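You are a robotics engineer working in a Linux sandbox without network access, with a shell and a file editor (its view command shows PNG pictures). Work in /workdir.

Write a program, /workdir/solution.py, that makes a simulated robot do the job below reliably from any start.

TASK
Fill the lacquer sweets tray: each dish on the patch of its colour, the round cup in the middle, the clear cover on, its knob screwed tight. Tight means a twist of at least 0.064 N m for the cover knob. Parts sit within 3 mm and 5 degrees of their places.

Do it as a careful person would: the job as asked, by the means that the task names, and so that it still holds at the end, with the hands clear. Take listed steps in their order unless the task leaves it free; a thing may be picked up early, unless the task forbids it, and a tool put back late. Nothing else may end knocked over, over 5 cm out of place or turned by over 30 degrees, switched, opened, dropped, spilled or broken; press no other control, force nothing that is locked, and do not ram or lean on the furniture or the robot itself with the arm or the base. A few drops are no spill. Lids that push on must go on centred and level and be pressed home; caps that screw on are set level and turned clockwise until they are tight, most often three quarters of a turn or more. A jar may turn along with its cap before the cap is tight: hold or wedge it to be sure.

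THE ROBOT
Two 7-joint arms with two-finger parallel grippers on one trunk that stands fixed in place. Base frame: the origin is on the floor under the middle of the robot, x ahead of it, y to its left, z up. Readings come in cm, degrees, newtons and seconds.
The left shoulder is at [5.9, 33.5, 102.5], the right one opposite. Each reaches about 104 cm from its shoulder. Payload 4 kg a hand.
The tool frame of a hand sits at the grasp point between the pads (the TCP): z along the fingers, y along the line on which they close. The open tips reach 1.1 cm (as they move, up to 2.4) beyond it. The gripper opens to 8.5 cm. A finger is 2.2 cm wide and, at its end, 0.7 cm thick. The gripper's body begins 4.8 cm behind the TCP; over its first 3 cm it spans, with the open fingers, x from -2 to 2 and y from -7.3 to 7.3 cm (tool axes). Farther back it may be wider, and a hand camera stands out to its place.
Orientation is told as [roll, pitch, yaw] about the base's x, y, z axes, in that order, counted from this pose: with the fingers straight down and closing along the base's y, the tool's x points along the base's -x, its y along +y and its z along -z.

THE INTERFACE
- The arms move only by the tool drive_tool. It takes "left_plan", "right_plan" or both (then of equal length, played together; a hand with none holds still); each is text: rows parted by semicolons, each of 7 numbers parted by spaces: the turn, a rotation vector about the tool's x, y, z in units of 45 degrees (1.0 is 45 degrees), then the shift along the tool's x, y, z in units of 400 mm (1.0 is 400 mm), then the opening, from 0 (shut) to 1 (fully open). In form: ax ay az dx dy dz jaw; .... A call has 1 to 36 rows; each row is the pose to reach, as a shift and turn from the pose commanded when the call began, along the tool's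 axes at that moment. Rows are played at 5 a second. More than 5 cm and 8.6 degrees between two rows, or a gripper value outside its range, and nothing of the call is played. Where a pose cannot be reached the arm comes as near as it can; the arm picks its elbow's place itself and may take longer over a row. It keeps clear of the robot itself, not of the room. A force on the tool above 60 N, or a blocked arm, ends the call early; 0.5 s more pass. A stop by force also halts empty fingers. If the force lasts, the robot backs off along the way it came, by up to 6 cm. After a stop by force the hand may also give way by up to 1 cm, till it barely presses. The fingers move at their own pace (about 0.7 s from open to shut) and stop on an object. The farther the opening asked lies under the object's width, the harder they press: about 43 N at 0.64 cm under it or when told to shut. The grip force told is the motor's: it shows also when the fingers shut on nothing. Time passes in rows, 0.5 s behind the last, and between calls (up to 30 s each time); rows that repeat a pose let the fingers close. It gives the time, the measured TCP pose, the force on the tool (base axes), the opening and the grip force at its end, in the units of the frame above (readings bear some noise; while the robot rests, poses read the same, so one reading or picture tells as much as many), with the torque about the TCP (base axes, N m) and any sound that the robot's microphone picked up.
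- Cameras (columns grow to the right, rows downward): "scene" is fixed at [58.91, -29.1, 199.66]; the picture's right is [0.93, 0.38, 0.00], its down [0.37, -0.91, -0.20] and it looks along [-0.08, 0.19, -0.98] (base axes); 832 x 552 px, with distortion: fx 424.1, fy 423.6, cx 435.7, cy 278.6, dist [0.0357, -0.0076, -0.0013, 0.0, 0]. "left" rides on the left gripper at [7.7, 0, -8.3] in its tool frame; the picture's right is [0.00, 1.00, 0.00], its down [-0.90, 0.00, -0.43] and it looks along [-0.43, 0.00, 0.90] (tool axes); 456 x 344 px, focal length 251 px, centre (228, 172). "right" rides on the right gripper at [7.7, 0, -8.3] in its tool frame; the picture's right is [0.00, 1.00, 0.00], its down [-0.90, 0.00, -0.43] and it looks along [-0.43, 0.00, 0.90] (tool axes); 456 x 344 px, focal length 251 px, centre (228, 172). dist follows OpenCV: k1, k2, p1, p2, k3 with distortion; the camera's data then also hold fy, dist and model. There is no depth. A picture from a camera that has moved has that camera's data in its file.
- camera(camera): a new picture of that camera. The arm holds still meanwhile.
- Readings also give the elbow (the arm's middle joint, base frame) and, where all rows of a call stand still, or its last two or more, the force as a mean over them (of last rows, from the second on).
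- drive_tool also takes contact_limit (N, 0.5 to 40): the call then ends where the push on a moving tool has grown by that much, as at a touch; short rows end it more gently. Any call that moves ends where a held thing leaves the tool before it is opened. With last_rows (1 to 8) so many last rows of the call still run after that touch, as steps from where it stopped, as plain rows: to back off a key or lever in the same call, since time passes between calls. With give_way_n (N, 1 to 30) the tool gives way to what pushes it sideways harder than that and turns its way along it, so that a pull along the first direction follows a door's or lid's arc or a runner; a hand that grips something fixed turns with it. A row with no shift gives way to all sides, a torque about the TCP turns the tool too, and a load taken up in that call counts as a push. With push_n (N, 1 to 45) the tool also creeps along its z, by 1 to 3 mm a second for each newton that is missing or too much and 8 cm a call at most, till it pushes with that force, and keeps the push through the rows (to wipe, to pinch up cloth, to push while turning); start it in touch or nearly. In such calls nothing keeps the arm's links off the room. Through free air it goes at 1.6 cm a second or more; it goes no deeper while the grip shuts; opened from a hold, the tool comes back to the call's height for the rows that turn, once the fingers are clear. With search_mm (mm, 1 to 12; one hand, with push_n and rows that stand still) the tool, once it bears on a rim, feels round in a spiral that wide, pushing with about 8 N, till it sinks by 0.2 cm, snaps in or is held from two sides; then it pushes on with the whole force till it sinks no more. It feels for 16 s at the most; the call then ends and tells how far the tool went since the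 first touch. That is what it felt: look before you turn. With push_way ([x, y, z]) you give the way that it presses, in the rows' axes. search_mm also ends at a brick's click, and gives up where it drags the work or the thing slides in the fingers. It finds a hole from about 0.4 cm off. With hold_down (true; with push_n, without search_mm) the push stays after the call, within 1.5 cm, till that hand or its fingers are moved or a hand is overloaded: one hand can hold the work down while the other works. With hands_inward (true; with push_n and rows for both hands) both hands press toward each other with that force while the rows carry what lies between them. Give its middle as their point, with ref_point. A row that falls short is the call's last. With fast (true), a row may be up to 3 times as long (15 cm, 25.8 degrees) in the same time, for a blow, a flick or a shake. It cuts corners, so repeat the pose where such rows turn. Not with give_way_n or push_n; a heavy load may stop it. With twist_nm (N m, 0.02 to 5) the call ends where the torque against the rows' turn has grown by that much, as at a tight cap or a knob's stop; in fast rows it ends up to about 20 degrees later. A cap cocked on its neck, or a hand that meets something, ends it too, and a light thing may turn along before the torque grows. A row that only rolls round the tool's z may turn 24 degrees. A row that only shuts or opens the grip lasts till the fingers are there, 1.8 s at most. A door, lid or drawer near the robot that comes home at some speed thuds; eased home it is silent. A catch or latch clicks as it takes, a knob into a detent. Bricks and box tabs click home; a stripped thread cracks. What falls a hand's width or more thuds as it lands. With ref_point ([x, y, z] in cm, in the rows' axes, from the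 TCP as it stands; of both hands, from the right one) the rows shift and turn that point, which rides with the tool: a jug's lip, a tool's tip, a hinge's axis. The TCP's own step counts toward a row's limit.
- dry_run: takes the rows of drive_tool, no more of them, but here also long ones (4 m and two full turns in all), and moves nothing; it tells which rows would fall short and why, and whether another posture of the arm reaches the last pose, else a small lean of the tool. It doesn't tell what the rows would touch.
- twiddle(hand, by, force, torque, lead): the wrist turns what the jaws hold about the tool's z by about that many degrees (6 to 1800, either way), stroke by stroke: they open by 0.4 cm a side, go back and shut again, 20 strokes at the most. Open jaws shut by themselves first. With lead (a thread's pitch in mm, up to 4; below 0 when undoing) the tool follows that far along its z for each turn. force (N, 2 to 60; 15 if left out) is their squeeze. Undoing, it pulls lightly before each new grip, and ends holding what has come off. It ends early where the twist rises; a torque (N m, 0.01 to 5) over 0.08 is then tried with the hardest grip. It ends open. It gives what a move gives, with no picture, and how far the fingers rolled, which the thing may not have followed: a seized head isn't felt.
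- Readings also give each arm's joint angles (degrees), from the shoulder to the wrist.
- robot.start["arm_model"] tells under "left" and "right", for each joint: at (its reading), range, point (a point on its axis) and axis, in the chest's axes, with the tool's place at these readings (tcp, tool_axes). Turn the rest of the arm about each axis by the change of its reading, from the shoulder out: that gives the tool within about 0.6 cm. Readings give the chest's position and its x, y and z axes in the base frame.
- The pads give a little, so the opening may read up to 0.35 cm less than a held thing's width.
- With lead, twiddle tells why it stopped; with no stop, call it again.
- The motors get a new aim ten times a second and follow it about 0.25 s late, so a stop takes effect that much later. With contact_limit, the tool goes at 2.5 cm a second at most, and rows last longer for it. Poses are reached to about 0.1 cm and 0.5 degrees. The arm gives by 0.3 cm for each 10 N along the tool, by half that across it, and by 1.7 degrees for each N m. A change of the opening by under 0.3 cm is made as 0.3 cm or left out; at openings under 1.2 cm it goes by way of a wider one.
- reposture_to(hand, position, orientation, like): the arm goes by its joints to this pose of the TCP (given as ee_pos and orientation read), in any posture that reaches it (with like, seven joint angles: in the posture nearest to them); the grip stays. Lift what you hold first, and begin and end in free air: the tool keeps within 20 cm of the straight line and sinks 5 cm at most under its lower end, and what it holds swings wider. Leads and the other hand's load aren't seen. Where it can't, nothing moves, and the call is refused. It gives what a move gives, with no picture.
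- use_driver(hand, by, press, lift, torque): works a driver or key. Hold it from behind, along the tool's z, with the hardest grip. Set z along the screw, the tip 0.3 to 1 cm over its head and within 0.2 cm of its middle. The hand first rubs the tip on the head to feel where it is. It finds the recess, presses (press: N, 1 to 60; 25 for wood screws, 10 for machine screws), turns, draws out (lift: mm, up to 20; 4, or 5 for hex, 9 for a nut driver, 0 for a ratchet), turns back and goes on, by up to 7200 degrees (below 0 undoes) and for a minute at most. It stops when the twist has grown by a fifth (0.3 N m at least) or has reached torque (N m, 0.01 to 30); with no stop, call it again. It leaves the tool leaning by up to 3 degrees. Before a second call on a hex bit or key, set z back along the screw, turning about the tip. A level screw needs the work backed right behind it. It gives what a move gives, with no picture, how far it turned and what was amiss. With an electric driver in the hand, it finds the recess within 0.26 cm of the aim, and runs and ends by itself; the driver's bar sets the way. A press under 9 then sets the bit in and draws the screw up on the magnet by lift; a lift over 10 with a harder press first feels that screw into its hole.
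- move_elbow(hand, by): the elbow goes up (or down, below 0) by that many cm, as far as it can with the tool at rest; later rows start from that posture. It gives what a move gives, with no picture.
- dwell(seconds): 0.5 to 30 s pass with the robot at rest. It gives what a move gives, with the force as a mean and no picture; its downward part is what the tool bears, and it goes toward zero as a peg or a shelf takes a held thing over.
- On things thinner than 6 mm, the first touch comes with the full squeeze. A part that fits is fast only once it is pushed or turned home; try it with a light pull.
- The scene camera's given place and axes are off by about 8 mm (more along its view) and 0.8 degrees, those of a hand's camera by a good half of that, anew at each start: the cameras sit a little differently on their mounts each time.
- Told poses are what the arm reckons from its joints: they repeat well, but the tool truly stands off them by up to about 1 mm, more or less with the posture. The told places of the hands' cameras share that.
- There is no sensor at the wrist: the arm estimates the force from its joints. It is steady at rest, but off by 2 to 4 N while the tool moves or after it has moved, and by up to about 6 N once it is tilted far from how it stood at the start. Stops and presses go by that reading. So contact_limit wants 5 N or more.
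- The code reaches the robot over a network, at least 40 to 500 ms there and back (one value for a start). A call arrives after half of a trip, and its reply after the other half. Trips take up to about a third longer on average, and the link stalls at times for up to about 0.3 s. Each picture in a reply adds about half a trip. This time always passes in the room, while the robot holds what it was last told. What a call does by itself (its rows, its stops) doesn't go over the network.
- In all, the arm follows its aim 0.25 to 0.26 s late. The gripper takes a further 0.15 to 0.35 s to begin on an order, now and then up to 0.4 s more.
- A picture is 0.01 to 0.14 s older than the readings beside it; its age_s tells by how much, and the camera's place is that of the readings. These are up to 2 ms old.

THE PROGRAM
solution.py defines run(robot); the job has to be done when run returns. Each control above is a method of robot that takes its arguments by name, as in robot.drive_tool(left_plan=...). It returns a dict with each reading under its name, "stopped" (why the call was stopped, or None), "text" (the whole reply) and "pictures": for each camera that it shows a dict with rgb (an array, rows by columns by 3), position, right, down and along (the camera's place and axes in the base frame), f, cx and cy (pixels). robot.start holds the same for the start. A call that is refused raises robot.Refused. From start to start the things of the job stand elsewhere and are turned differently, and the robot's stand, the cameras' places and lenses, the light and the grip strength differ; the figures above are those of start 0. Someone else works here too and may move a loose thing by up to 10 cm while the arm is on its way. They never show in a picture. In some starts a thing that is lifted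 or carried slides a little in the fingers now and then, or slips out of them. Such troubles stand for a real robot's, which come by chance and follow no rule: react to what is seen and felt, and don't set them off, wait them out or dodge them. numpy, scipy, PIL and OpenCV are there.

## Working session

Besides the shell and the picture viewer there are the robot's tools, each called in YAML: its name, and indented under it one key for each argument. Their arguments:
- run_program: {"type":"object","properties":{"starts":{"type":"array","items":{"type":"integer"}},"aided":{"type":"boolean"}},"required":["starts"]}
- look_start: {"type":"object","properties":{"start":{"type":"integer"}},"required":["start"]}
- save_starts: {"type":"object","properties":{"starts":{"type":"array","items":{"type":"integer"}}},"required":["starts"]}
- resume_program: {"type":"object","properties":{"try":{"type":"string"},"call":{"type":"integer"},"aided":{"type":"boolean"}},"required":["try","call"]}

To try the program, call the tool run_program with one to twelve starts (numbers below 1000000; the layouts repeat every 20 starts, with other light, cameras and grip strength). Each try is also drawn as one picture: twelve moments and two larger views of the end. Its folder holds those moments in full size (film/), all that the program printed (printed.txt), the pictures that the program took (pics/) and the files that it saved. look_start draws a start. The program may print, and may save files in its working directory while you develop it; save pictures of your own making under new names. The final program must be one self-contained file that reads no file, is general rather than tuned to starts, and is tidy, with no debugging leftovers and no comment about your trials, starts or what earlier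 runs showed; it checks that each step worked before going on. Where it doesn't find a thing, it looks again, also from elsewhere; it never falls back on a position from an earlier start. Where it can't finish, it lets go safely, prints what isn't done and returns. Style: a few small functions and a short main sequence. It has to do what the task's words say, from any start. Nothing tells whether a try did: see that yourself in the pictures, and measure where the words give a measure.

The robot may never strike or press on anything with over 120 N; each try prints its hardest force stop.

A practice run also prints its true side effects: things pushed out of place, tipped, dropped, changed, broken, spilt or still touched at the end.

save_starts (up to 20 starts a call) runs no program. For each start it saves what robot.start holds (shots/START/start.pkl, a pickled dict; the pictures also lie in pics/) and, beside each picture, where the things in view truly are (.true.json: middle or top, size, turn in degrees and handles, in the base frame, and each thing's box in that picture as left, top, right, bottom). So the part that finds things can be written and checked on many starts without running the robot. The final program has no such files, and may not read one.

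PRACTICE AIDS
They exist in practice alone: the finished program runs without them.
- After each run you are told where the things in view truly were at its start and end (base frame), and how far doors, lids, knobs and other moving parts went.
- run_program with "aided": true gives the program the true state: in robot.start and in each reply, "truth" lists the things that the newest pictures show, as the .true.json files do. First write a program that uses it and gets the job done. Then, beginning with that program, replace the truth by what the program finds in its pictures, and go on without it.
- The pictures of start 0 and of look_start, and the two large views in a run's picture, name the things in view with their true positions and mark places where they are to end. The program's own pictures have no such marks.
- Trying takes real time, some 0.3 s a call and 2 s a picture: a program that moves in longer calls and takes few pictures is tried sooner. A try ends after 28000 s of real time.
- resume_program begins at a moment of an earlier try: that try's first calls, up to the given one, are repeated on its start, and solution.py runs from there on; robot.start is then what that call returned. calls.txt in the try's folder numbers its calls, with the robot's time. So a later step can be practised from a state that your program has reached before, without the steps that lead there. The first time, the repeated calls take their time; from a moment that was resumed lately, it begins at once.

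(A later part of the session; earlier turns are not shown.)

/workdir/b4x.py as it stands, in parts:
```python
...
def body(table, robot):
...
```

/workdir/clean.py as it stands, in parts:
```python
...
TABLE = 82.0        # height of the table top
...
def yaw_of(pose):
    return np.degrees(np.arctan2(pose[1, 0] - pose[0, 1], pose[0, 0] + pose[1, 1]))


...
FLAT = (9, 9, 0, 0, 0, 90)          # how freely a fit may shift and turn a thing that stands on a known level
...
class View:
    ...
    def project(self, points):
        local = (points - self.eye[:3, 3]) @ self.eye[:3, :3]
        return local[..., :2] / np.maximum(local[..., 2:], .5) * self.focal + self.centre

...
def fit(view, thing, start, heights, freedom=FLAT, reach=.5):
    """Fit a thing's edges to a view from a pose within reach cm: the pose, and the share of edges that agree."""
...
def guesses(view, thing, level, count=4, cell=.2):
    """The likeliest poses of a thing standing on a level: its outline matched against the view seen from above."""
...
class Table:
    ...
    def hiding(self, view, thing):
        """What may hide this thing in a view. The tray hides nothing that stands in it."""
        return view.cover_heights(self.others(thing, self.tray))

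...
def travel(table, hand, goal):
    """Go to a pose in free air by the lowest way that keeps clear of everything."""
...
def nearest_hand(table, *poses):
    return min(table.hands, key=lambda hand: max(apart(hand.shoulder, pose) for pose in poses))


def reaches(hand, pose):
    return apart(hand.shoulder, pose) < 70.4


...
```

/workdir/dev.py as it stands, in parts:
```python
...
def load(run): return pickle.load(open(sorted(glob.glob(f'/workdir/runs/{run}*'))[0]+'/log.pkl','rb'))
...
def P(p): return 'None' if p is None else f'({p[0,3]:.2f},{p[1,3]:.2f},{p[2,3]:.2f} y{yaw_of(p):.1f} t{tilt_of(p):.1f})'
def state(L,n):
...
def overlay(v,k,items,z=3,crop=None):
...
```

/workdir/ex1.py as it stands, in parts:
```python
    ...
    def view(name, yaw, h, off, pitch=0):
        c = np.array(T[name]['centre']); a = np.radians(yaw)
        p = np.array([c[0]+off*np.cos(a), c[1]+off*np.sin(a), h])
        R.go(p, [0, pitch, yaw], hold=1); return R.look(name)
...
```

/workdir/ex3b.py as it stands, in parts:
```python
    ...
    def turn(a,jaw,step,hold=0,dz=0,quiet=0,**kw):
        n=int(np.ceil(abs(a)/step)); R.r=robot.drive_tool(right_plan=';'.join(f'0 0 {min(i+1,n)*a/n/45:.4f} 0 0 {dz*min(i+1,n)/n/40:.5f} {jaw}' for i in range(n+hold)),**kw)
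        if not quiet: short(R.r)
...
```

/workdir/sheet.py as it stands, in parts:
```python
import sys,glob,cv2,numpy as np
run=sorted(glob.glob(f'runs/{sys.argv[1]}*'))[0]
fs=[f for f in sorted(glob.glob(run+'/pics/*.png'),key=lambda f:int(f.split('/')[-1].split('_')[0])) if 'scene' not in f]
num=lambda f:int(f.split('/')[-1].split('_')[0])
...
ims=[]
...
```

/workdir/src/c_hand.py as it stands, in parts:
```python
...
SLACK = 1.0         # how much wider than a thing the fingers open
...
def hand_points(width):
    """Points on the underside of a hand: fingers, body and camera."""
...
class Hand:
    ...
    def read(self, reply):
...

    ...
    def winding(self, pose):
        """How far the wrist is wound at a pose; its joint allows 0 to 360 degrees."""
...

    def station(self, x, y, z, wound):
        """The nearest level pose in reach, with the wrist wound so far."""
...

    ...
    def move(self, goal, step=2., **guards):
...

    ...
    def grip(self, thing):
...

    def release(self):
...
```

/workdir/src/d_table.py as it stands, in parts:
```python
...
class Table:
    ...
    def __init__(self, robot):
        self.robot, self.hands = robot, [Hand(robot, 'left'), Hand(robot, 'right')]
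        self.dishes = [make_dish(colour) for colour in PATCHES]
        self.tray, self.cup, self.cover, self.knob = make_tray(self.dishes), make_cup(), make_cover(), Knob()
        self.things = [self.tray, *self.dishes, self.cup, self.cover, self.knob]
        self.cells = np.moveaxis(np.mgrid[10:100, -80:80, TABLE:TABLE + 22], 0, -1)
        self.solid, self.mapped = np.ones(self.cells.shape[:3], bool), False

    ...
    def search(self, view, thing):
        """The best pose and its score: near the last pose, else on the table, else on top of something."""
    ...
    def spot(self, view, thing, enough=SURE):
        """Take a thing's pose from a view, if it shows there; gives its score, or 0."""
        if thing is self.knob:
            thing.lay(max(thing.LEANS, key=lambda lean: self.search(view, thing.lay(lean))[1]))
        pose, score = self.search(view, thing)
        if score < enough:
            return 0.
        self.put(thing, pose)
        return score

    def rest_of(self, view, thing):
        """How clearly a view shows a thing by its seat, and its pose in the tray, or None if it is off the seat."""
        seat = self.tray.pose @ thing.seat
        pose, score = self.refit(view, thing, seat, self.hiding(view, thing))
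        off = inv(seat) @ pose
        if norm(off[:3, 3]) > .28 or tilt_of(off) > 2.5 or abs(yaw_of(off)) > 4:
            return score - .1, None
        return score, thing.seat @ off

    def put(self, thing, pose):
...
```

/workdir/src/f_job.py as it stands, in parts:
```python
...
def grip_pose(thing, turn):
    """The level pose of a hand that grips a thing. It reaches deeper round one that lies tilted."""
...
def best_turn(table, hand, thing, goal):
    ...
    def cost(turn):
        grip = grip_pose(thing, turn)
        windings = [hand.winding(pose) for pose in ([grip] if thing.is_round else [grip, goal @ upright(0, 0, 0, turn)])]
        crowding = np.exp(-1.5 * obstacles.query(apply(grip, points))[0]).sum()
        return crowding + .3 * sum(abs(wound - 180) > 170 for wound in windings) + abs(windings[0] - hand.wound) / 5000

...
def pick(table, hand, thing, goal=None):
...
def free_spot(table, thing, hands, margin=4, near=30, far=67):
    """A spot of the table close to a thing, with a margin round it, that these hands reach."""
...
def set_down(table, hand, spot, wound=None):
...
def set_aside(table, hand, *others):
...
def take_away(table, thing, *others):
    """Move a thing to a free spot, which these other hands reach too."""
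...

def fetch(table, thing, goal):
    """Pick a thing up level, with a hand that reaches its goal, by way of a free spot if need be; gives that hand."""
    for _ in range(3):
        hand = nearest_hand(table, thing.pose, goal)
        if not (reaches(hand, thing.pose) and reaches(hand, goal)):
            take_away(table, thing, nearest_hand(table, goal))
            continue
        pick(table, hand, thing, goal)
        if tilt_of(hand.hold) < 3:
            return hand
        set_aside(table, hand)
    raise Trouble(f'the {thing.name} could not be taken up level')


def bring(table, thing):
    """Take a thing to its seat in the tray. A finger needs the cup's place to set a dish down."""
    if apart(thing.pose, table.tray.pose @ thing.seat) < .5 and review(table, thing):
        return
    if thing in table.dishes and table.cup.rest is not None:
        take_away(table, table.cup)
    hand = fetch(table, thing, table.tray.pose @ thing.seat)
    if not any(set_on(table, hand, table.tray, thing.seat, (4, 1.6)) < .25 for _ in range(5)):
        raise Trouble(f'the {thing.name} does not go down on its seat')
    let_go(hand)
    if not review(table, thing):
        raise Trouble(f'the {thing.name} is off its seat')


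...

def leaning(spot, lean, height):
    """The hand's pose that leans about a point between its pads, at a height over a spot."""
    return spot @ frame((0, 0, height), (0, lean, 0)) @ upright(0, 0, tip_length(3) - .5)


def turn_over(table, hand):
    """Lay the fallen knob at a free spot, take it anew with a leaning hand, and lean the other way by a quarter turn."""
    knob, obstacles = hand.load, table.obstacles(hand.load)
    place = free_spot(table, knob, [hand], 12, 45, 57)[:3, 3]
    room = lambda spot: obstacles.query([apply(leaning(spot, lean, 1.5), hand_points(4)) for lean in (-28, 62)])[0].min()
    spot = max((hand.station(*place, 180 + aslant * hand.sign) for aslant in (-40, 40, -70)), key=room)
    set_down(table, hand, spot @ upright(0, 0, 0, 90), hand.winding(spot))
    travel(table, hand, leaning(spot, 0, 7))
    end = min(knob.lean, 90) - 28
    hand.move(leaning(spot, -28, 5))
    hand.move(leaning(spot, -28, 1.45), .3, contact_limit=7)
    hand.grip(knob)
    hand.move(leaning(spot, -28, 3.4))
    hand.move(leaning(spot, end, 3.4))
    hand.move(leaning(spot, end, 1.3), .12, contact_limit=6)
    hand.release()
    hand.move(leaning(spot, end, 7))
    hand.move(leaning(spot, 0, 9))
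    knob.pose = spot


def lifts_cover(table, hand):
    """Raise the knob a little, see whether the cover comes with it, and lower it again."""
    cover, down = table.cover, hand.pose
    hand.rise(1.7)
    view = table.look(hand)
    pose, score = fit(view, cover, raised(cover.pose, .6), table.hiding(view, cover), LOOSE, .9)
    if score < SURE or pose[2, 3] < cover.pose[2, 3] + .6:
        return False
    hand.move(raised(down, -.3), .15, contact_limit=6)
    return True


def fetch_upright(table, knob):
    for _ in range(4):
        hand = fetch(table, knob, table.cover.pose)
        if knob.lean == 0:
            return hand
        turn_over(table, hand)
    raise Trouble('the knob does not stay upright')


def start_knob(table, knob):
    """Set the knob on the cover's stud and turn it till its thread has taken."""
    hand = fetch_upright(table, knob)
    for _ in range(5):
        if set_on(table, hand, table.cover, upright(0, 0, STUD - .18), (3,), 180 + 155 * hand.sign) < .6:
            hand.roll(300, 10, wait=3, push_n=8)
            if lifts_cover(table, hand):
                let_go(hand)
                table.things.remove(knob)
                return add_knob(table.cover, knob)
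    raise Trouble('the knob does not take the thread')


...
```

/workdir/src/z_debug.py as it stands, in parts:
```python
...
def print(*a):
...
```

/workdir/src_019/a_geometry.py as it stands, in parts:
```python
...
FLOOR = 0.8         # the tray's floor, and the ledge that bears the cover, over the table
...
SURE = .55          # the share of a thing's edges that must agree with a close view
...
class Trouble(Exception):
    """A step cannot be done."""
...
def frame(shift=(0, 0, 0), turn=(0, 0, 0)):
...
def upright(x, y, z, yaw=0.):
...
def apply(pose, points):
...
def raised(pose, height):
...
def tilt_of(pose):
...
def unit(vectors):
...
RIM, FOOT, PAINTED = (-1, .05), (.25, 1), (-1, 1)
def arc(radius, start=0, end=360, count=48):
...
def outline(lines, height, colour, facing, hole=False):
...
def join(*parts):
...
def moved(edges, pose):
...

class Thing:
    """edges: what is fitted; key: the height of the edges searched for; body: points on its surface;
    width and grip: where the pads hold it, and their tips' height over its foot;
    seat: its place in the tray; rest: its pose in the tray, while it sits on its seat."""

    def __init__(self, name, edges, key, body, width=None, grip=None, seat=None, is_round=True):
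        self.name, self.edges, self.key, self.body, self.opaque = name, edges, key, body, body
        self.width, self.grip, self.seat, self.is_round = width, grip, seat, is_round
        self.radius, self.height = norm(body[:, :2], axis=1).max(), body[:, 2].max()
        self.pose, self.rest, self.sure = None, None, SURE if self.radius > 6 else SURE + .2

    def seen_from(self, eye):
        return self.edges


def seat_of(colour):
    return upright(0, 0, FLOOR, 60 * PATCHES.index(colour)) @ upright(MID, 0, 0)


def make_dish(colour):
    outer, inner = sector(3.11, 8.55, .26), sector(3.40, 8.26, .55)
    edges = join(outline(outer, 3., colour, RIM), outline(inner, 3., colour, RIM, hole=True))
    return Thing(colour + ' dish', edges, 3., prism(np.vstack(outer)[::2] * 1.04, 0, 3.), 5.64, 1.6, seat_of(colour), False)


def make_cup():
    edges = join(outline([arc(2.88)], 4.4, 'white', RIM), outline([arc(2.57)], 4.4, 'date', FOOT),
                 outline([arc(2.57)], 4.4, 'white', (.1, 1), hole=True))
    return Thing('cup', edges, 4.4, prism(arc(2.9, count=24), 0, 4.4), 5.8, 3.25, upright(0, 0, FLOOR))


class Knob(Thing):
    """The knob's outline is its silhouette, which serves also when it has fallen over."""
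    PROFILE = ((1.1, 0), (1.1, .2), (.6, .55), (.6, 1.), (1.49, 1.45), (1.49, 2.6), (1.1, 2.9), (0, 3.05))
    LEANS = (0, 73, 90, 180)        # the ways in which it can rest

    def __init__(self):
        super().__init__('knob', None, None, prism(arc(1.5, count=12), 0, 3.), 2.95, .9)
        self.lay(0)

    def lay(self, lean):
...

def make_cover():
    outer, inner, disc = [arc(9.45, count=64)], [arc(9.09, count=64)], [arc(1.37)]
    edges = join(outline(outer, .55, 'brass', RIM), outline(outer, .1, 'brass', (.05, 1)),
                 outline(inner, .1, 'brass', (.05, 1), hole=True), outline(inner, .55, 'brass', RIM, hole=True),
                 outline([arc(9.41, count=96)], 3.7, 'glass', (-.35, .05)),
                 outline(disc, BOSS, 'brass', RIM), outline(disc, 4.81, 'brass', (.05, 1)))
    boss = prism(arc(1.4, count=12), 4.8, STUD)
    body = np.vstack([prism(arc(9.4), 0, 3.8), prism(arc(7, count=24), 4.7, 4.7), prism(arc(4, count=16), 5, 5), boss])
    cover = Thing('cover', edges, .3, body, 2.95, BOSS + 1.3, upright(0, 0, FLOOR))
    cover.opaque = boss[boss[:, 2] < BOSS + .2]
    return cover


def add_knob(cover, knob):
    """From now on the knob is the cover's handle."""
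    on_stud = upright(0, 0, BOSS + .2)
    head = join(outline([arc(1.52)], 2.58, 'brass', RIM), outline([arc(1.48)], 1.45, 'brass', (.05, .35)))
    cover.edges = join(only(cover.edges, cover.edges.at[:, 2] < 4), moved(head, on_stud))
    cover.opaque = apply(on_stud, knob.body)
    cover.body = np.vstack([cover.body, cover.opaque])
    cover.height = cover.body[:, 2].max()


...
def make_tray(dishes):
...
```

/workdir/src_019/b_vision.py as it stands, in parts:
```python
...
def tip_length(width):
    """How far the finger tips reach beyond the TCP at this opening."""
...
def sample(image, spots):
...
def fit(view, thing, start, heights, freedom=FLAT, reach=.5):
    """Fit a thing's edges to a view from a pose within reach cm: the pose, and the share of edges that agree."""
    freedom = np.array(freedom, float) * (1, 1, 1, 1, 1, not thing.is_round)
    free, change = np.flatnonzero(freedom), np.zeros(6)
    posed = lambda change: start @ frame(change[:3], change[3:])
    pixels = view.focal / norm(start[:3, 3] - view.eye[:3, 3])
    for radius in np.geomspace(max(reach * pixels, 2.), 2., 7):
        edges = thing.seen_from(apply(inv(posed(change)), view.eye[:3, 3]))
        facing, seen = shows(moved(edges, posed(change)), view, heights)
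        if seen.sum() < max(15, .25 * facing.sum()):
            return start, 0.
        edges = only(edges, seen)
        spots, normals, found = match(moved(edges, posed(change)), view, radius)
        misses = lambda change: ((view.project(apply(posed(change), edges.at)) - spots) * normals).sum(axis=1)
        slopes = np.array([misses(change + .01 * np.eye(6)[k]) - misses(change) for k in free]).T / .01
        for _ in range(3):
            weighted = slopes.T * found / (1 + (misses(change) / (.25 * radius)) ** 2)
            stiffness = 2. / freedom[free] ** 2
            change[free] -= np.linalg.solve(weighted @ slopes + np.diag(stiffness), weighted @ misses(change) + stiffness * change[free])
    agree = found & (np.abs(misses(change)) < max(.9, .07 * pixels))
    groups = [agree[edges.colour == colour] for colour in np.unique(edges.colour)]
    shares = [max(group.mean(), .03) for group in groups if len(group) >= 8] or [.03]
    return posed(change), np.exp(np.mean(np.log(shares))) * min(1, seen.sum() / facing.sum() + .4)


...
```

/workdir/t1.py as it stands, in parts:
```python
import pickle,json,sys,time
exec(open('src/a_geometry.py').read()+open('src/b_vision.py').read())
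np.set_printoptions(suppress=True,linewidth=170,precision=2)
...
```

```bash
cd /workdir && cut -c1-200 runs/027_start40/debug.txt | grep -v "lower\|let_go" | sed -n '/staged/,$p' | head -80; rm -f v/s.png; python sheet.py 027 195-275 0.7 5
```

```text
!! staged ('yellow dish', (0, 3.5, 0, 0))
  25 t366.7 l n1 (61.03,10.05,90.64 y152.7 t0.1) w176 j7 21.0 jaw 6.72 0.0 F[0.6, -0.8, -0.5] Tz -0.08   
!! Trouble: the yellow dish slipped out of the fingers
> make_safe 
  26 t368.1 l n3 (61.00,10.06,95.63 y152.7 t0.1) w176 j7 19.2 jaw 6.72 0.1 F[-0.2, -0.6, 0.7] Tz 0.1   
> find  yellow dish
  27 t370.0 l n5 (60.95,10.01,98.97 y152.7 t0.1) w176 j7 18.1 jaw 6.72 0.0 F[-1.4, -0.7, -0.5] Tz 0.11   
  28 LOOK left
     search yellow dish (64.16,8.34,82.80 y62.3 t0.0) 0.99
> bring  yellow dish
> review  yellow dish
  29 t372.8 l n6 (61.47,3.32,98.95 y147.3 t0.1) w176 j7 15.9 jaw 6.72 0.1 F[0.0, -0.8, -0.6] Tz 0.01   
  30 LOOK left
     search tray (61.54,3.34,82.00 y2.6 t0.0) 0.89
     seated? yellow dish (-0.09,-0.01,0.00 y-0.2 t0.0) 1.00
   < review True yel(-0.09,-0.01,0.00 y-0.2 t0.0)
> bring  cup
> pick  right cup
  31 t378.2 l n20 (39.93,44.05,107.93 y-166.9 t0.5) w176 j7 14.5 jaw 6.72 0.1 F[0.2, 0.2, -0.9] Tz 0.08   
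  32 t383.1 l n20 (40.01,44.05,108.00 y46.6 t0.1) w29 j7 157.1 jaw 6.72 0.0 F[0.5, 1.0, -1.7] Tz 0.1   
  33 t384.5 l n3 (40.08,43.99,108.00 y32.2 t0.1) w15 j7 171.2 jaw 6.72 0.1 F[-0.1, 0.5, -0.6] Tz -0.02   
  34 t389.0 r n18 (60.53,-25.40,89.81 y-15.1 t0.2) w24 j7 150.5 jaw 6.68 0.1 F[2.9, -0.6, -0.9] Tz -0.12   
  35 LOOK right
     search cup (60.50,-25.47,82.00 y0.0 t0.0) 0.68
  36 t390.6 r n1 (60.45,-25.49,89.84 y-15.0 t0.2) w23 j7 150.6 jaw 6.68 0.0 F[4.1, 0.6, -0.7] Tz -0.11   
  37 t393.2 r n9 (60.50,-25.50,87.19 y-15.0 t0.2) w23 j7 150.1 jaw 6.68 0.1 F[2.4, 1.4, 1.8] Tz 0.08 {'contact_limit': 7}  
  38 t395.3 r n1 (60.48,-25.50,87.21 y-15.0 t0.3) w23 j7 150.3 jaw 5.72 27.7 F[3.1, 1.0, 0.8] Tz 0.05   
  39 t396.3 r n1 (60.49,-25.49,88.64 y-15.0 t0.3) w23 j7 151.4 jaw 5.72 27.2 F[1.5, -0.4, -1.1] Tz -0.08   
> set_on  right tray 
  40 t397.9 r n2 (60.42,-25.50,92.26 y-15.0 t0.1) w23 j7 151.4 jaw 4.68 0.1 F[2.9, -0.5, 0.6] Tz -0.01  stopped in row 2 (right hand): the held thing left the tool; the commanded pose is now the measu
!! Trouble: the cup slipped out of the fingers
> make_safe 
  41 t399.4 r n3 (60.38,-25.52,97.28 y-15.0 t0.0) w23 j7 151.8 jaw 4.92 0.0 F[2.4, 1.0, -0.3] Tz -0.05   
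> find  cup
  42 t401.0 r n4 (60.38,-25.50,99.03 y-15.0 t0.1) w23 j7 151.9 jaw 4.92 0.1 F[2.3, 2.0, -0.7] Tz -0.19   
  43 LOOK right
     search cup (62.01,-46.56,82.00 y0.0 t0.0) 0.08
  44 t403.5 r n5 (60.45,-25.50,104.01 y-15.0 t0.1) w23 j7 152.3 jaw 4.92 0.0 F[1.9, 1.9, -0.2] Tz -0.16   
  45 LOOK right
     search cup (61.09,-42.80,82.00 y0.0 t0.0) 0.12
  46 t408.9 r n20 (60.46,-25.53,99.99 y-134.9 t0.2) w143 j7 43.2 jaw 4.92 0.0 F[0.9, 2.8, 1.7] Tz -0.07   
  47 LOOK right
     search cup (51.45,-40.40,82.00 y0.0 t0.0) 0.09
  48 t414.1 r n19 (60.48,-25.50,100.01 y105.2 t0.2) w263 j7 -64.8 jaw 4.92 0.1 F[2.8, 1.0, -0.2] Tz 0.06   
  49 LOOK right
     search cup (52.85,-18.79,82.00 y0.0 t0.0) 0.10
  50 t419.5 r n20 (39.97,-44.02,107.99 y130.8 t0.1) w212 j7 -23.9 jaw 4.92 0.0 F[3.5, -0.1, -0.4] Tz 0.03   
  51 t424.3 r n20 (39.99,-43.98,107.99 y-83.1 t0.0) w66 j7 119.5 jaw 4.92 0.0 F[2.3, 1.6, 0.2] Tz -0.02   
  52 t426.7 r n8 (39.97,-44.00,107.97 y-32.2 t0.1) w15 j7 169.7 jaw 4.92 0.1 F[2.8, 2.5, 0.5] Tz -0.11   
  53 t430.2 l n13 (45.11,22.05,106.03 y3.7 t0.1) w20 j7 166.3 jaw 6.72 0.0 F[0.1, -0.4, -0.9] Tz -0.17   
  54 LOOK left
     search cup (56.20,-0.02,82.80 y0.0 t0.0) 0.08
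  55 t434.9 l n16 (52.02,24.98,106.06 y89.5 t0.1) w100 j7 94.7 jaw 6.72 0.0 F[0.1, -0.8, -1.7] Tz 0.04   
  56 LOOK left
     search cup (48.62,60.76,82.00 y0.0 t0.0) 0.09
  57 t439.5 l n16 (58.02,25.06,106.04 y170.8 t0.1) w180 j7 22.9 jaw 6.72 0.1 F[0.4, -0.4, -0.8] Tz -0.21   
  58 LOOK left
     search cup (53.15,5.96,82.00 y0.0 t0.0) 0.14
  59 t444.1 l n16 (52.04,44.98,106.01 y164.1 t0.2) w150 j7 52.7 jaw 6.72 0.0 F[0.6, 0.3, 0.5] Tz -0.05   
  60 LOOK left
     search cup (49.59,71.42,82.00 y0.0 t0.0) 0.06
  61 t449.5 l n20 (40.03,44.00,105.96 y67.5 t0.1) w50 j7 138.6 jaw 6.72 0.0 F[0.2, -1.6, -1.1] Tz 0.03   
  62 t451.5 l n6 (40.08,44.00,105.99 y32.1 t0.2) w15 j7 173.0 jaw 6.72 0.0 F[-0.7, 0.1, -0.3] Tz -0.03   
  63 LOOK left
     search cup (45.07,73.55,82.00 y0.0 t0.0) 0.13
  64 t456.7 l n18 (32.04,7.96,105.97 y-24.4 t0.2) w20 j7 162.8 jaw 6.72 0.1 F[-1.0, 0.0, -1.2] Tz -0.1   
  65 LOOK left
     search cup (65.21,3.76,82.80 y0.0 t0.0) 0.27
  66 t461.7 l n18 (40.02,44.02,107.98 y32.1 t0.1) w15 j7 172.7 jaw 6.72 0.0 F[0.0, -0.3, 0.5] Tz -0.12   
  67 t465.1 r n13 (44.99,-21.97,105.99 y-3.6 t0.2) w20 j7 164.4 jaw 4.92 0.0 F[3.7, 0.9, 1.4] Tz -0.08   
  68 LOOK right
     search cup (65.96,2.42,82.80 y0.0 t0.0) 0.35
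  69 t470.1 r n17 (52.02,-24.96,105.96 y-89.7 t0.3) w100 j7 92.3 jaw 4.92 0.0 F[3.8, 0.9, -0.8] Tz 0.0   
  70 LOOK right
     search cup (57.05,-45.80,82.00 y0.0 t0.0) 0.22
  71 t474.7 r n16 (57.99,-25.05,105.99 y-170.7 t0.1) w180 j7 20.9 jaw 4.92 0.0 F[0.7, 1.2, 0.2] Tz -0.07   
  72 LOOK right
     search cup (50.63,-1.15,82.00 y0.0 t0.0) 0.08
  73 t479.1 r n15 (51.97,-45.03,106.00 y-163.9 t0.2) w150 j7 50.3 jaw 4.92 0.1 F[3.0, 0.0, -1.3] Tz -0.14   
  74 LOOK right
```

View /workdir/v/s.png

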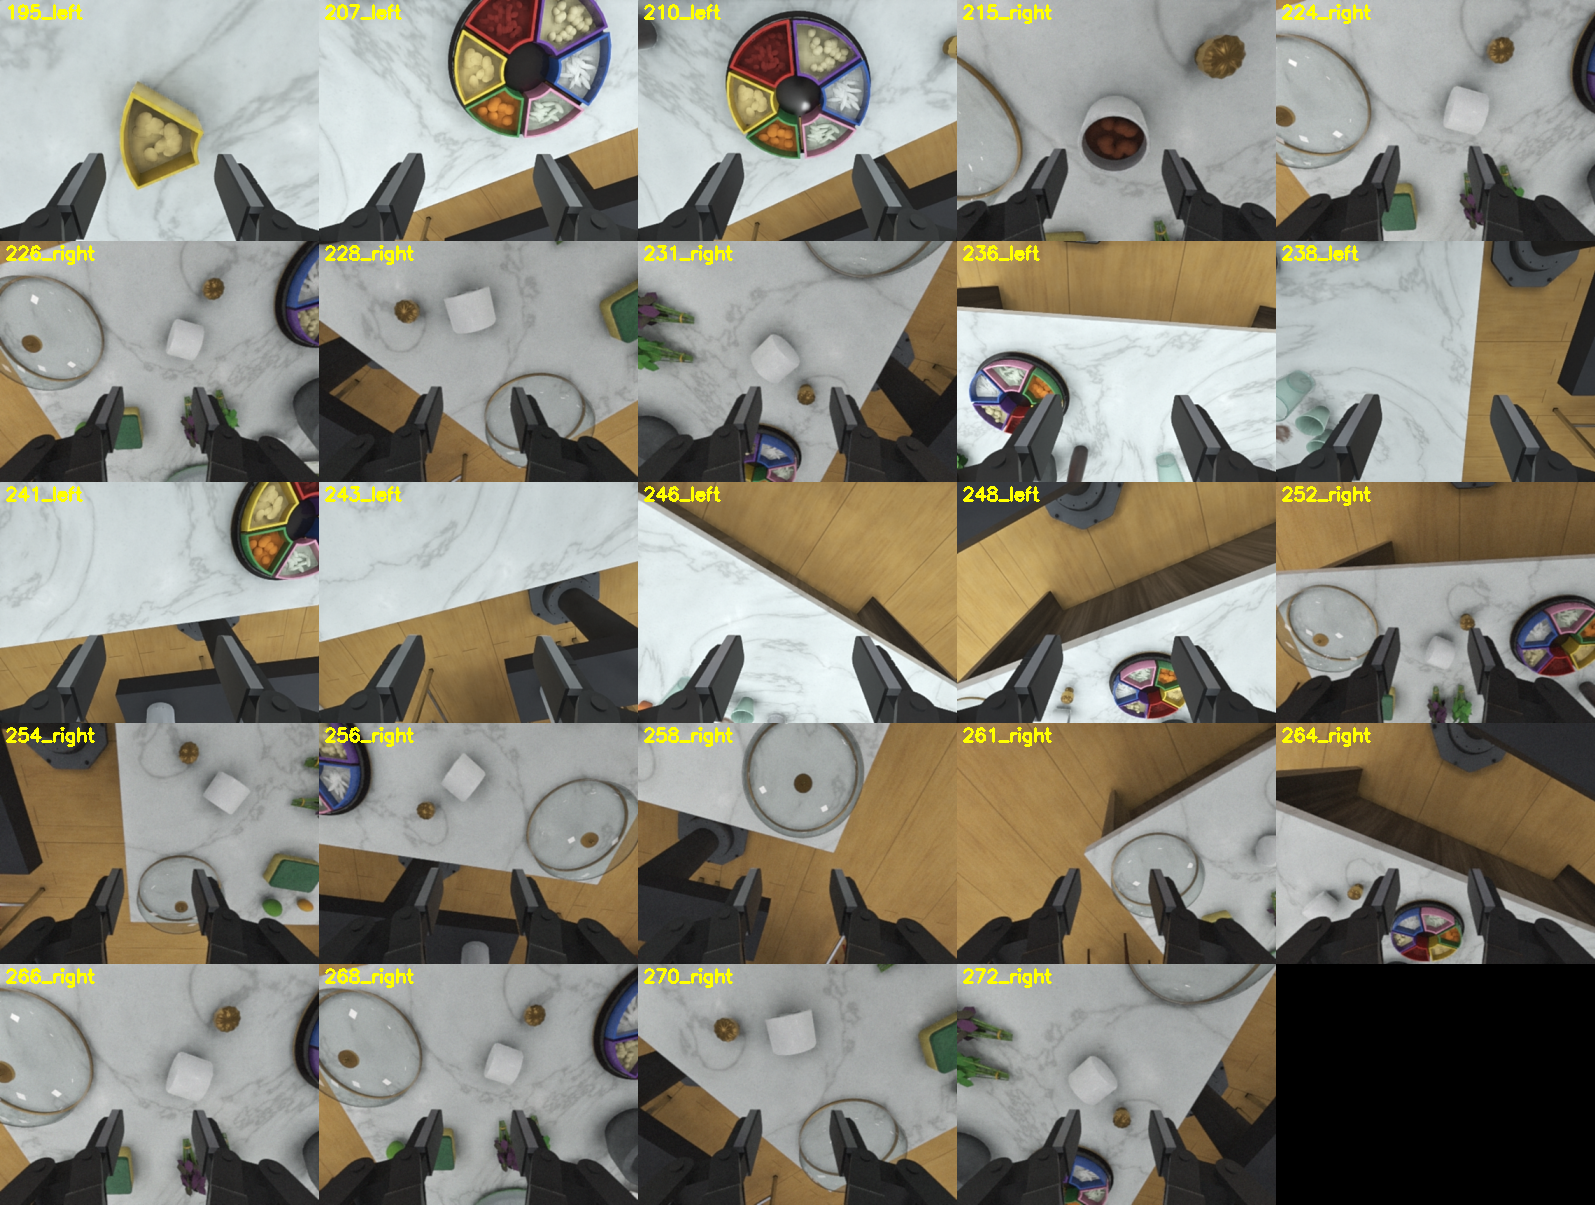

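```bash
cd /workdir && cat > t20.py <<'EOF'
from dev import *
L=load('027'); ims=[]
for n in (43,45,47,49,68,70,72,77):
    try: t,v,k=state(L,n)
    except IndexError: continue
    c=v.project(np.array([62.7,-21.9,84.9])).round().astype(int)
    im=cv2.getRectSubPix(v.rgb,(110,110),tuple(map(float,c)))
    im=cv2.resize(np.clip((im-.55)*330,0,255).astype(np.uint8)[...,::-1],None,fx=3.6,fy=3.6,interpolation=cv2.INTER_CUBIC); cv2.putText(im,str(n),(5,18),0,.6,(0,255,255),2); ims.append(im)
while len(ims)%4: ims.append(0*ims[0])
cv2.imwrite('v/s.png',np.vstack([np.hstack(ims[i:i+4]) for i in range(0,len(ims),4)]))
print([x['n'] for x in L['looks']])
EOF
rm -f v/s.png; python t20.py
```

```text
[2, 6, 15, 17, 28, 30, 35, 43, 45, 47, 49, 54, 56, 58, 60, 63, 65, 68, 70, 72, 74, 77, 79, 81, 83, 85, 87, 92, 94, 96, 98, 101, 103, 106, 108, 110, 112, 115, 117, 119, 121, 124, 126, 131, 133, 135, 137, 140, 142, 145, 147, 149, 151, 154, 156, 158, 160, 162, 164, 169, 171, 173, 175, 178, 180, 183, 185, 187, 189, 192, 194]
```

View /workdir/v/s.png

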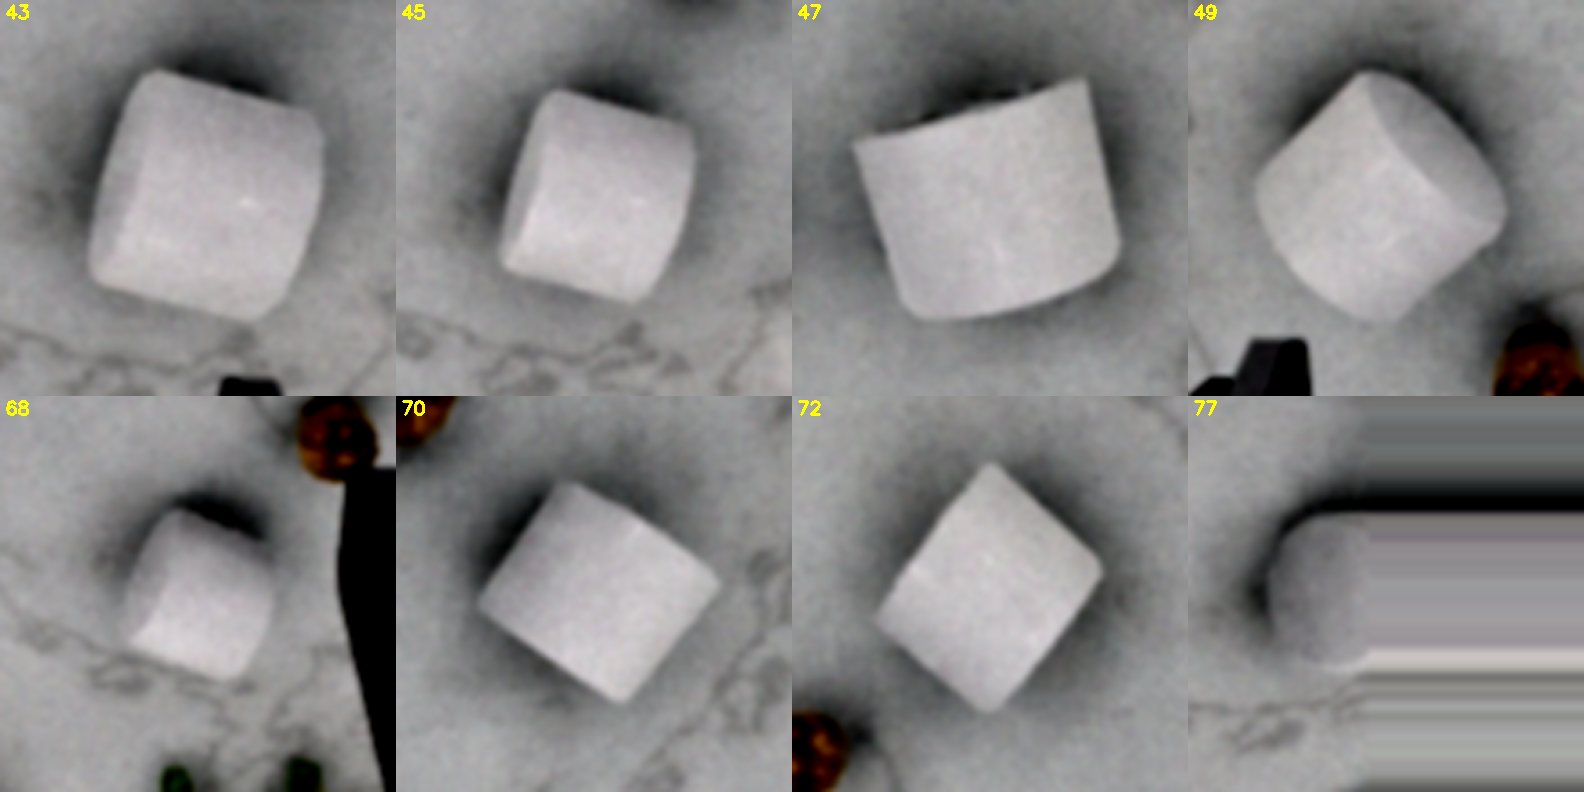

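```bash
cd /workdir && python - <<'EOF'
p='src/a_geometry.py'; s=open(p).read()
old=s[s.index("class Thing:"):s.index("def seat_of(")]
new='''class Thing:
    """edges: what is fitted; key: the height of the edges searched for; body: points on its surface;
    width and grip: where the pads hold it, and their tips' height over its foot;
    seat: its place in the tray; rest: its pose in the tray, while it sits on its seat."""
    LEANS = (0,)        # the ways in which it can lie once it has been touched

    def __init__(self, name, edges, key, body, width=None, grip=None, seat=None, is_round=True):
        self.name, self.edges, self.key, self.body, self.opaque = name, edges, key, body, body
        self.width, self.grip, self.seat, self.is_round = width, grip, seat, is_round
        self.pose, self.rest, self.lean, self.touched = None, None, 0, False

    radius = property(lambda self: norm(self.body[:, :2], axis=1).max())
    height = property(lambda self: self.body[:, 2].max())
    sure = property(lambda self: SURE if self.radius > 6 else SURE + .2)

    def lay(self, lean):
        return self

    def seen_from(self, eye):
        return self.edges

    def credit(self, view, pose):
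        return 1.


class Turned(Thing):
    """A round thing that can fall over; its outline is its silhouette. PROFILE is its radius by height,
    and PIVOT the height on its axis that stays over the origin."""

    def __init__(self, name, width, seat=None):
        super().__init__(name, None, None, None, width, seat=seat)
        self.lay(0)

    def lay(self, lean):
        """Take it to lean by this much, its top toward +y."""
        rings = [np.c_[arc(radius, count=24)[1:], np.full(24, z - self.PIVOT)] for radius, z in self.PROFILE]
        rings = apply(frame(turn=(-lean, 0, 0)), rings)
        self.lean, self.is_round, self.rings = lean, lean % 180 == 0, rings - (0, 0, rings[..., 2].min())
        self.body = self.opaque = self.rings.reshape(-1, 3)
        self.edges = self.seen_from(np.array([0, .01, 99]))
        self.key, self.grip = self.edges.at[0, 2], self.width / 2 - .6 if lean else self.GRIP
        return self

    def seen_from(self, eye):
        middle = self.body.mean(axis=0)
        way = unit(eye - middle)
        plane = frame(middle, unit(np.cross((0, 0, 1), way)) * np.degrees(np.arccos(way[2])))
        local, mask = apply(inv(plane), self.rings), np.zeros((500, 500), np.uint8)
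        spots = local[..., :2] / (1 - local[..., 2:] / norm(eye - middle)) * 50 + 250
        for pair in zip(spots, spots[1:]):
            cv2.fillConvexPoly(mask, cv2.convexHull(np.vstack(pair).round().astype(np.int32)), 1)
        contour = cv2.findContours(mask, cv2.RETR_EXTERNAL, cv2.CHAIN_APPROX_NONE)[0][0][::-7, 0]
        return moved(outline([(contour - 250) / 50], 0, self.COLOUR, PAINTED), plane)


class Knob(Turned):
    PROFILE = ((1.1, 0), (1.1, .2), (.6, .55), (.6, 1.), (1.49, 1.45), (1.49, 2.6), (1.1, 2.9), (0, 3.05))
    COLOUR, PIVOT, GRIP, LEANS = 'brass', 2., .9, (0, 73, 90, 180)


class Cup(Turned):
    PROFILE = [(2.88, z) for z in np.linspace(0, 4.4, 6)]
    COLOUR, PIVOT, GRIP, LEANS = 'white', 2.2, 3.25, (0, 90, -90, 180)
    MOUTH = join(outline([arc(2.88)], 4.4, 'white', RIM), outline([arc(2.57)], 4.4, 'date', FOOT),
                 outline([arc(2.57)], 4.4, 'white', (.1, 1), hole=True))

    def seen_from(self, eye):
        return super().seen_from(eye) if self.lean else self.MOUTH

    def credit(self, view, pose):
        """A fallen cup's end that faces the camera must be dark if it is the mouth, and pale if it is the foot."""
        foot, mouth = apply(pose, self.rings[[0, -1]])
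        for end, other in ((foot, mouth), (mouth, foot)) if self.lean else ():
            middle = end.mean(axis=0)
            if unit(view.eye[:3, 3] - middle) @ unit(middle - other.mean(axis=0)) > .15:
                dark = sample(view.value, view.project((end + middle) / 2)[None]).mean() < .75
                return 1. if dark == (end is mouth) else .3
        return 1.


'''
s=s.replace(old,new)
old=s[s.index("def make_cup():"):s.index("def make_cover():")]
s=s.replace(old,"")
s=s.replace("    cover.height = cover.body[:, 2].max()\n","")
open(p,'w').write(s)

p='src/b_vision.py'; s=open(p).read()
s=s.replace("""    return posed(change), np.exp(np.mean(np.log(shares))) * min(1, seen.sum() / facing.sum() + .4)
""","""    in_sight = min(1, seen.sum() / facing.sum() + .4)
    return posed(change), np.exp(np.mean(np.log(shares))) * in_sight * thing.credit(view, posed(change))
""")
open(p,'w').write(s)

p='src/d_table.py'; s=open(p).read()
s=s.replace("""        self.tray, self.cup, self.cover, self.knob = make_tray(self.dishes), make_cup(), make_cover(), Knob()
""","""        self.tray, self.cover = make_tray(self.dishes), make_cover()
        self.cup, self.knob = Cup('cup', 5.8, upright(0, 0, FLOOR)), Knob('knob', 2.95)
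""")
old=s[s.index("        if thing is self.knob:\n"):s.index("    def rest_of(")]
new='''        before, leans = thing.lean, thing.LEANS if thing.touched else (0,)
        pose, score, lean = max(((*self.search(view, thing.lay(lean)), lean) for lean in leans), key=itemgetter(1))
        if score < enough:
            thing.lay(before)
            return 0.
        self.put(thing.lay(lean), pose)
        return score

'''
s=s.replace(old,new)
open(p,'w').write(s)

p='src/f_job.py'; s=open(p).read()
s=s.replace("""            grip = grip_pose(thing, turn)
            hand.move(raised(grip, over))""","""            grip, thing.touched = grip_pose(thing, turn), True
            hand.move(raised(grip, over))""")
old=s[s.index("def leaning("):s.index("def lifts_cover(")]
s=s.replace(old,"")
old=s[s.index("def fetch_upright("):s.index("def start_knob(")]
s=s.replace(old,"")
s=s.replace("hand = fetch_upright(table, knob)","hand = fetch(table, knob, table.cover.pose)")
old=s[s.index("def fetch(table"):s.index("def bring(")]
new='''def turn_over(table, hand):
    """Lay a fallen thing at a free spot, take it anew with a leaning hand, and lean the other way by a quarter turn."""
    thing, obstacles = hand.load, table.obstacles(hand.load)
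    place, end = free_spot(table, thing, [hand], 12, 45, 57)[:3, 3], min(abs(thing.lean), 90) - 28

    def leaning(spot, lean, height):
        return spot @ frame((0, 0, thing.width / 2 + height), (0, lean, 0)) @ upright(0, 0, tip_length(thing.width) - .5)

    def room(spot):
        return obstacles.query([apply(leaning(spot, lean, 0), hand_points(thing.width + SLACK)) for lean in (-28, end)])[0].min()

    spot = max((hand.station(*place, 180 + aslant * hand.sign) for aslant in (-40, 40, -70)), key=room)
    set_down(table, hand, spot @ upright(0, 0, 0, 90 * np.sign(thing.lean)), hand.winding(spot))
    travel(table, hand, leaning(spot, 0, 5.5))
    hand.move(leaning(spot, -28, 3.5))
    hand.move(leaning(spot, -28, 0), .3, contact_limit=7)
    hand.grip(thing)
    hand.move(leaning(spot, -28, 2))
    hand.move(leaning(spot, end, 2))
    hand.move(leaning(spot, end, 1.3 - thing.width / 2), .12, contact_limit=6)
    hand.release()
    hand.move(leaning(spot, end, 5.5))
    hand.move(leaning(spot, 0, 7.5))
    thing.pose = spot


def fetch(table, thing, goal):
    """Pick a thing up, upright and level, with a hand that reaches its goal; gives that hand."""
    for _ in range(5):
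        hand = nearest_hand(table, thing.pose, goal)
        if not (reaches(hand, thing.pose) and reaches(hand, goal)):
            take_away(table, thing, nearest_hand(table, goal))
            continue
        pick(table, hand, thing, goal)
        if tilt_of(hand.hold) > 3:
            set_aside(table, hand)
        elif thing.lean:
            turn_over(table, hand)
        else:
            return hand
    raise Trouble(f'the {thing.name} could not be taken up upright')


'''
s=s.replace(old,new)
open(p,'w').write(s)
EOF
./build.sh && cat > t21.py <<'EOF'
from dev import *
import time
L=load('027')
for x in L['looks']:
    n=x['n']
    if n<35 or n>90: continue
    t,v,k=state(L,n); th=t.cup; t0=time.time()
    out=[]
    for lean in th.LEANS:
        p,s=t.search(v,th.lay(lean)); out.append(f'{lean}: {P(p)} {s:.2f}')
    print(n,k['side'][0],' | '.join(out),f'{time.time()-t0:.1f}s')
EOF
python t21.py
```

```text
1091 clean.py
35 r 0: (60.50,-25.47,82.00 y0.0 t0.0) 0.68 | 90: (59.19,-38.31,82.00 y169.7 t0.0) 0.37 | -90: (59.25,-38.32,82.00 y-12.9 t0.0) 0.40 | 180: (51.64,-29.99,82.00 y0.0 t0.0) 0.12 0.8s
43 r 0: (62.01,-46.56,82.00 y0.0 t0.0) 0.08 | 90: (49.09,-35.65,82.00 y86.6 t0.0) 0.08 | -90: (68.03,-46.82,82.00 y91.8 t0.0) 0.26 | 180: (69.23,-43.45,82.00 y0.0 t0.0) 0.22 1.2s
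45 r 0: (61.09,-42.80,82.00 y0.0 t0.0) 0.12 | 90: (88.87,-42.17,82.00 y170.0 t0.0) 0.28 | -90: (88.87,-42.16,82.00 y-10.0 t0.0) 0.29 | 180: (62.75,-22.00,82.00 y0.0 t0.0) 0.20 1.2s
47 r 0: (51.45,-40.40,82.00 y0.0 t0.0) 0.09 | 90: (62.59,-22.11,82.00 y150.3 t0.0) 0.64 | -90: (62.59,-22.11,82.00 y150.3 t0.0) 0.64 | 180: (62.35,-22.66,82.00 y0.0 t0.0) 0.27 1.3s
49 r 0: (52.85,-18.79,82.00 y0.0 t0.0) 0.10 | 90: (50.61,-1.77,82.00 y-81.9 t0.0) 0.12 | -90: (77.05,-28.29,82.00 y81.8 t0.0) 0.14 | 180: (62.77,-21.88,82.00 y0.0 t0.0) 0.22 1.2s
54 l 0: (56.20,-0.02,82.80 y0.0 t0.0) 0.08 | 90: (80.01,31.57,82.00 y-67.6 t0.0) 0.20 | -90: (80.01,31.57,82.00 y-67.6 t0.0) 0.06 | 180: (79.42,19.85,82.00 y0.0 t0.0) 0.22 1.2s
56 l 0: (48.62,60.76,82.00 y0.0 t0.0) 0.09 | 90: (48.40,58.43,82.00 y77.2 t0.0) 0.12 | -90: (48.36,57.83,82.00 y-172.5 t0.0) 0.19 | 180: (48.85,16.05,82.00 y0.0 t0.0) 0.14 1.3s
58 l 0: (53.15,5.96,82.00 y0.0 t0.0) 0.14 | 90: (50.63,3.04,82.00 y-179.2 t0.0) 0.39 | -90: (50.64,2.97,82.00 y0.7 t0.0) 0.39 | 180: (50.91,9.64,82.00 y0.0 t0.0) 0.18 1.3s
60 l 0: (49.59,71.42,82.00 y0.0 t0.0) 0.06 | 90: (49.55,24.68,82.00 y-179.8 t0.0) 0.28 | -90: (49.55,24.40,82.00 y0.5 t0.0) 0.28 | 180: (49.90,24.92,82.00 y0.0 t0.0) 0.10 1.3s
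63 l 0: (45.07,73.55,82.00 y0.0 t0.0) 0.13 | 90: (45.90,73.80,82.00 y-76.9 t0.0) 0.40 | -90: (45.79,73.59,82.00 y2.6 t0.0) 0.46 | 180: (46.45,76.97,82.00 y0.0 t0.0) 0.30 1.2s
65 l 0: (65.21,3.76,82.80 y0.0 t0.0) 0.27 | 90: (63.89,25.32,82.00 y-88.0 t0.0) 0.03 | -90: (63.29,25.92,82.00 y176.0 t0.0) 0.03 | 180: (63.29,25.92,82.00 y0.0 t0.0) 0.03 1.2s
68 r 0: (65.96,2.42,82.80 y0.0 t0.0) 0.35 | 90: (80.50,-28.41,82.00 y-89.0 t0.0) 0.20 | -90: (80.73,-31.70,82.00 y77.0 t0.0) 0.12 | 180: (47.66,2.99,82.00 y0.0 t0.0) 0.19 1.3s
70 r 0: (57.05,-45.80,82.00 y0.0 t0.0) 0.22 | 90: (62.64,-21.92,82.00 y-30.4 t0.0) 0.97 | -90: (62.64,-21.92,82.00 y-30.4 t0.0) 0.97 | 180: (78.81,-45.87,82.00 y0.0 t0.0) 0.22 0.8s
72 r 0: (50.63,-1.15,82.00 y0.0 t0.0) 0.08 | 90: (62.65,-21.93,82.00 y-30.2 t0.0) 0.95 | -90: (62.65,-21.93,82.00 y-30.2 t0.0) 0.95 | 180: (62.46,-22.42,82.00 y0.0 t0.0) 0.29 0.8s
74 r 0: (52.40,-49.38,82.00 y0.0 t0.0) 0.17 | 90: (49.39,-23.35,82.00 y0.2 t0.0) 0.29 | -90: (49.39,-23.38,82.00 y-179.5 t0.0) 0.28 | 180: (49.79,-50.53,82.00 y0.0 t0.0) 0.20 1.5s
77 r 0: (55.90,-49.25,82.00 y0.0 t0.0) 0.09 | 90: (45.95,-50.17,82.00 y-179.4 t0.0) 0.41 | -90: (45.95,-50.17,82.00 y0.3 t0.0) 0.41 | 180: (46.60,-21.77,82.00 y0.0 t0.0) 0.17 1.4s
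79 r 0: (67.13,4.26,82.80 y0.0 t0.0) 0.11 | 90: (60.52,-25.08,82.00 y-12.5 t0.0) 0.07 | -90: (60.52,-25.08,82.00 y-12.5 t0.0) 0.07 | 180: (45.91,-29.80,82.00 y0.0 t0.0) 0.16 1.4s
81 r 0: (60.73,-42.03,82.00 y0.0 t0.0) 0.10 | 90: (62.17,-22.78,82.00 y-30.5 t0.0) 0.31 | -90: (62.17,-22.78,82.00 y-30.5 t0.0) 0.31 | 180: (68.77,-46.62,82.00 y0.0 t0.0) 0.19 1.3s
83 r 0: (58.64,-47.48,82.00 y0.0 t0.0) 0.25 | 90: (89.17,-40.14,82.00 y169.8 t0.0) 0.29 | -90: (89.17,-40.18,82.00 y-9.9 t0.0) 0.29 | 180: (90.95,-40.11,82.00 y0.0 t0.0) 0.20 1.4s
85 r 0: (51.44,-42.07,82.00 y0.0 t0.0) 0.09 | 90: (62.53,-22.14,82.00 y-30.3 t0.0) 0.63 | -90: (62.53,-22.14,82.00 y-30.3 t0.0) 0.63 | 180: (62.46,-22.43,82.00 y0.0 t0.0) 0.23 1.4s
87 r 0: (62.09,-23.60,82.00 y0.0 t0.0) 0.09 | 90: (62.88,-21.63,82.00 y-30.5 t0.0) 0.37 | -90: (50.99,-3.34,82.00 y-113.0 t0.0) 0.17 | 180: (62.74,-21.82,82.00 y0.0 t0.0) 0.22 1.4s
```

```bash
cd /workdir && cat > t22.py <<'EOF'
from dev import *
L=load('027'); ims=[]
for n in (43,45,47,49,68,70,72,87):
    t,v,k=state(L,n); th=t.cup.lay(90); H=t.hiding(v,th)
    out=[]
    for dy,dx in ((0,0),(15,0),(-15,.5),(25,0),(-25,0),(0,1)):
        p,s=fit(v,th,upright(62.65+dx,-21.92,82,-30.3+dy),H,FLAT,.8); out.append(f'{yaw_of(p):.0f} {s:.2f}')
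    p,s=fit(v,th,upright(62.65,-21.92,82,-30.3),H,FLAT,.8)
    print(n,P(p),out,[P(g) for g in guesses(v,th.lay(180),TABLE)]); th.lay(90)
    c=v.project(np.array([62.7,-21.9,84.9])).round().astype(int)
    ims.append(overlay(v,k,[(th,p,H)],3,(c[0]-60,c[1]-60,c[0]+60,c[1]+60)))
cv2.imwrite('v/s.png',np.vstack([np.hstack(ims[i:i+4]) for i in range(0,len(ims),4)]))
EOF
rm -f v/s.png; python t22.py
```

```text
43 (62.67,-21.91,82.00 y-30.0 t0.0) ['-30 0.88', '-30 0.87', '-30 0.87', '-30 0.88', '-30 0.88', '-30 0.88'] ['(69.70,-49.00,82.00 y0.0 t0.0)', '(48.70,-38.60,82.00 y0.0 t0.0)', '(69.70,-43.60,82.00 y0.0 t0.0)', '(63.10,-49.00,82.00 y0.0 t0.0)']
45 (62.68,-21.94,82.00 y-30.3 t0.0) ['-30 0.93', '-30 0.95', '-30 0.93', '-30 0.93', '-30 0.95', '-30 0.95'] ['(48.64,-43.37,82.00 y0.0 t0.0)', '(94.04,-44.77,82.00 y0.0 t0.0)', '(63.24,-21.77,82.00 y0.0 t0.0)', '(61.44,-45.17,82.00 y0.0 t0.0)']
47 (62.58,-22.12,82.00 y-29.7 t0.0) ['-30 0.62', '-30 0.62', '-30 0.61', '-30 0.64', '-31 0.69', '-30 0.62'] ['(49.85,-10.14,82.00 y0.0 t0.0)', '(62.25,-22.54,82.00 y0.0 t0.0)', '(70.45,-48.94,82.00 y0.0 t0.0)', '(47.25,-49.14,82.00 y0.0 t0.0)']
49 (62.75,-21.92,82.00 y-30.1 t0.0) ['-30 0.72', '-30 0.72', '-30 0.71', '-30 0.71', '-30 0.71', '-30 0.71'] ['(49.50,2.24,82.00 y0.0 t0.0)', '(78.70,-29.36,82.00 y0.0 t0.0)', '(80.30,-11.56,82.00 y0.0 t0.0)', '(49.50,-21.56,82.00 y0.0 t0.0)']
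68 (62.68,-21.85,82.00 y-30.1 t0.0) ['-30 0.62', '-30 0.63', '-30 0.63', '-30 0.63', '-30 0.62', '-47 0.29'] ['(47.39,2.98,82.00 y0.0 t0.0)', '(67.19,-45.82,82.00 y0.0 t0.0)', '(47.39,-48.22,82.00 y0.0 t0.0)', '(81.79,-28.62,82.00 y0.0 t0.0)']
70 (62.64,-21.92,82.00 y-30.4 t0.0) ['-30 0.97', '-30 0.97', '-30 0.97', '-30 0.97', '-30 0.96', '-30 0.97'] ['(81.46,-49.04,82.00 y0.0 t0.0)', '(82.66,-49.24,82.00 y0.0 t0.0)', '(48.46,-15.24,82.00 y0.0 t0.0)', '(48.46,-34.04,82.00 y0.0 t0.0)']
72 (62.65,-21.93,82.00 y-30.2 t0.0) ['-30 0.95', '-30 0.95', '-30 0.95', '-30 0.95', '-30 0.95', '-30 0.95'] ['(49.39,-0.08,82.00 y0.0 t0.0)', '(62.39,-22.08,82.00 y0.0 t0.0)', '(49.39,-1.88,82.00 y0.0 t0.0)', '(70.99,-44.08,82.00 y0.0 t0.0)']
87 (62.70,-21.91,82.00 y-30.6 t0.0) ['-31 0.84', '-31 0.83', '-31 0.84', '-31 0.84', '-31 0.83', '-30 0.79'] ['(49.45,2.23,82.00 y0.0 t0.0)', '(78.65,-28.57,82.00 y0.0 t0.0)', '(79.45,-11.57,82.00 y0.0 t0.0)', '(49.45,-21.97,82.00 y0.0 t0.0)']
```

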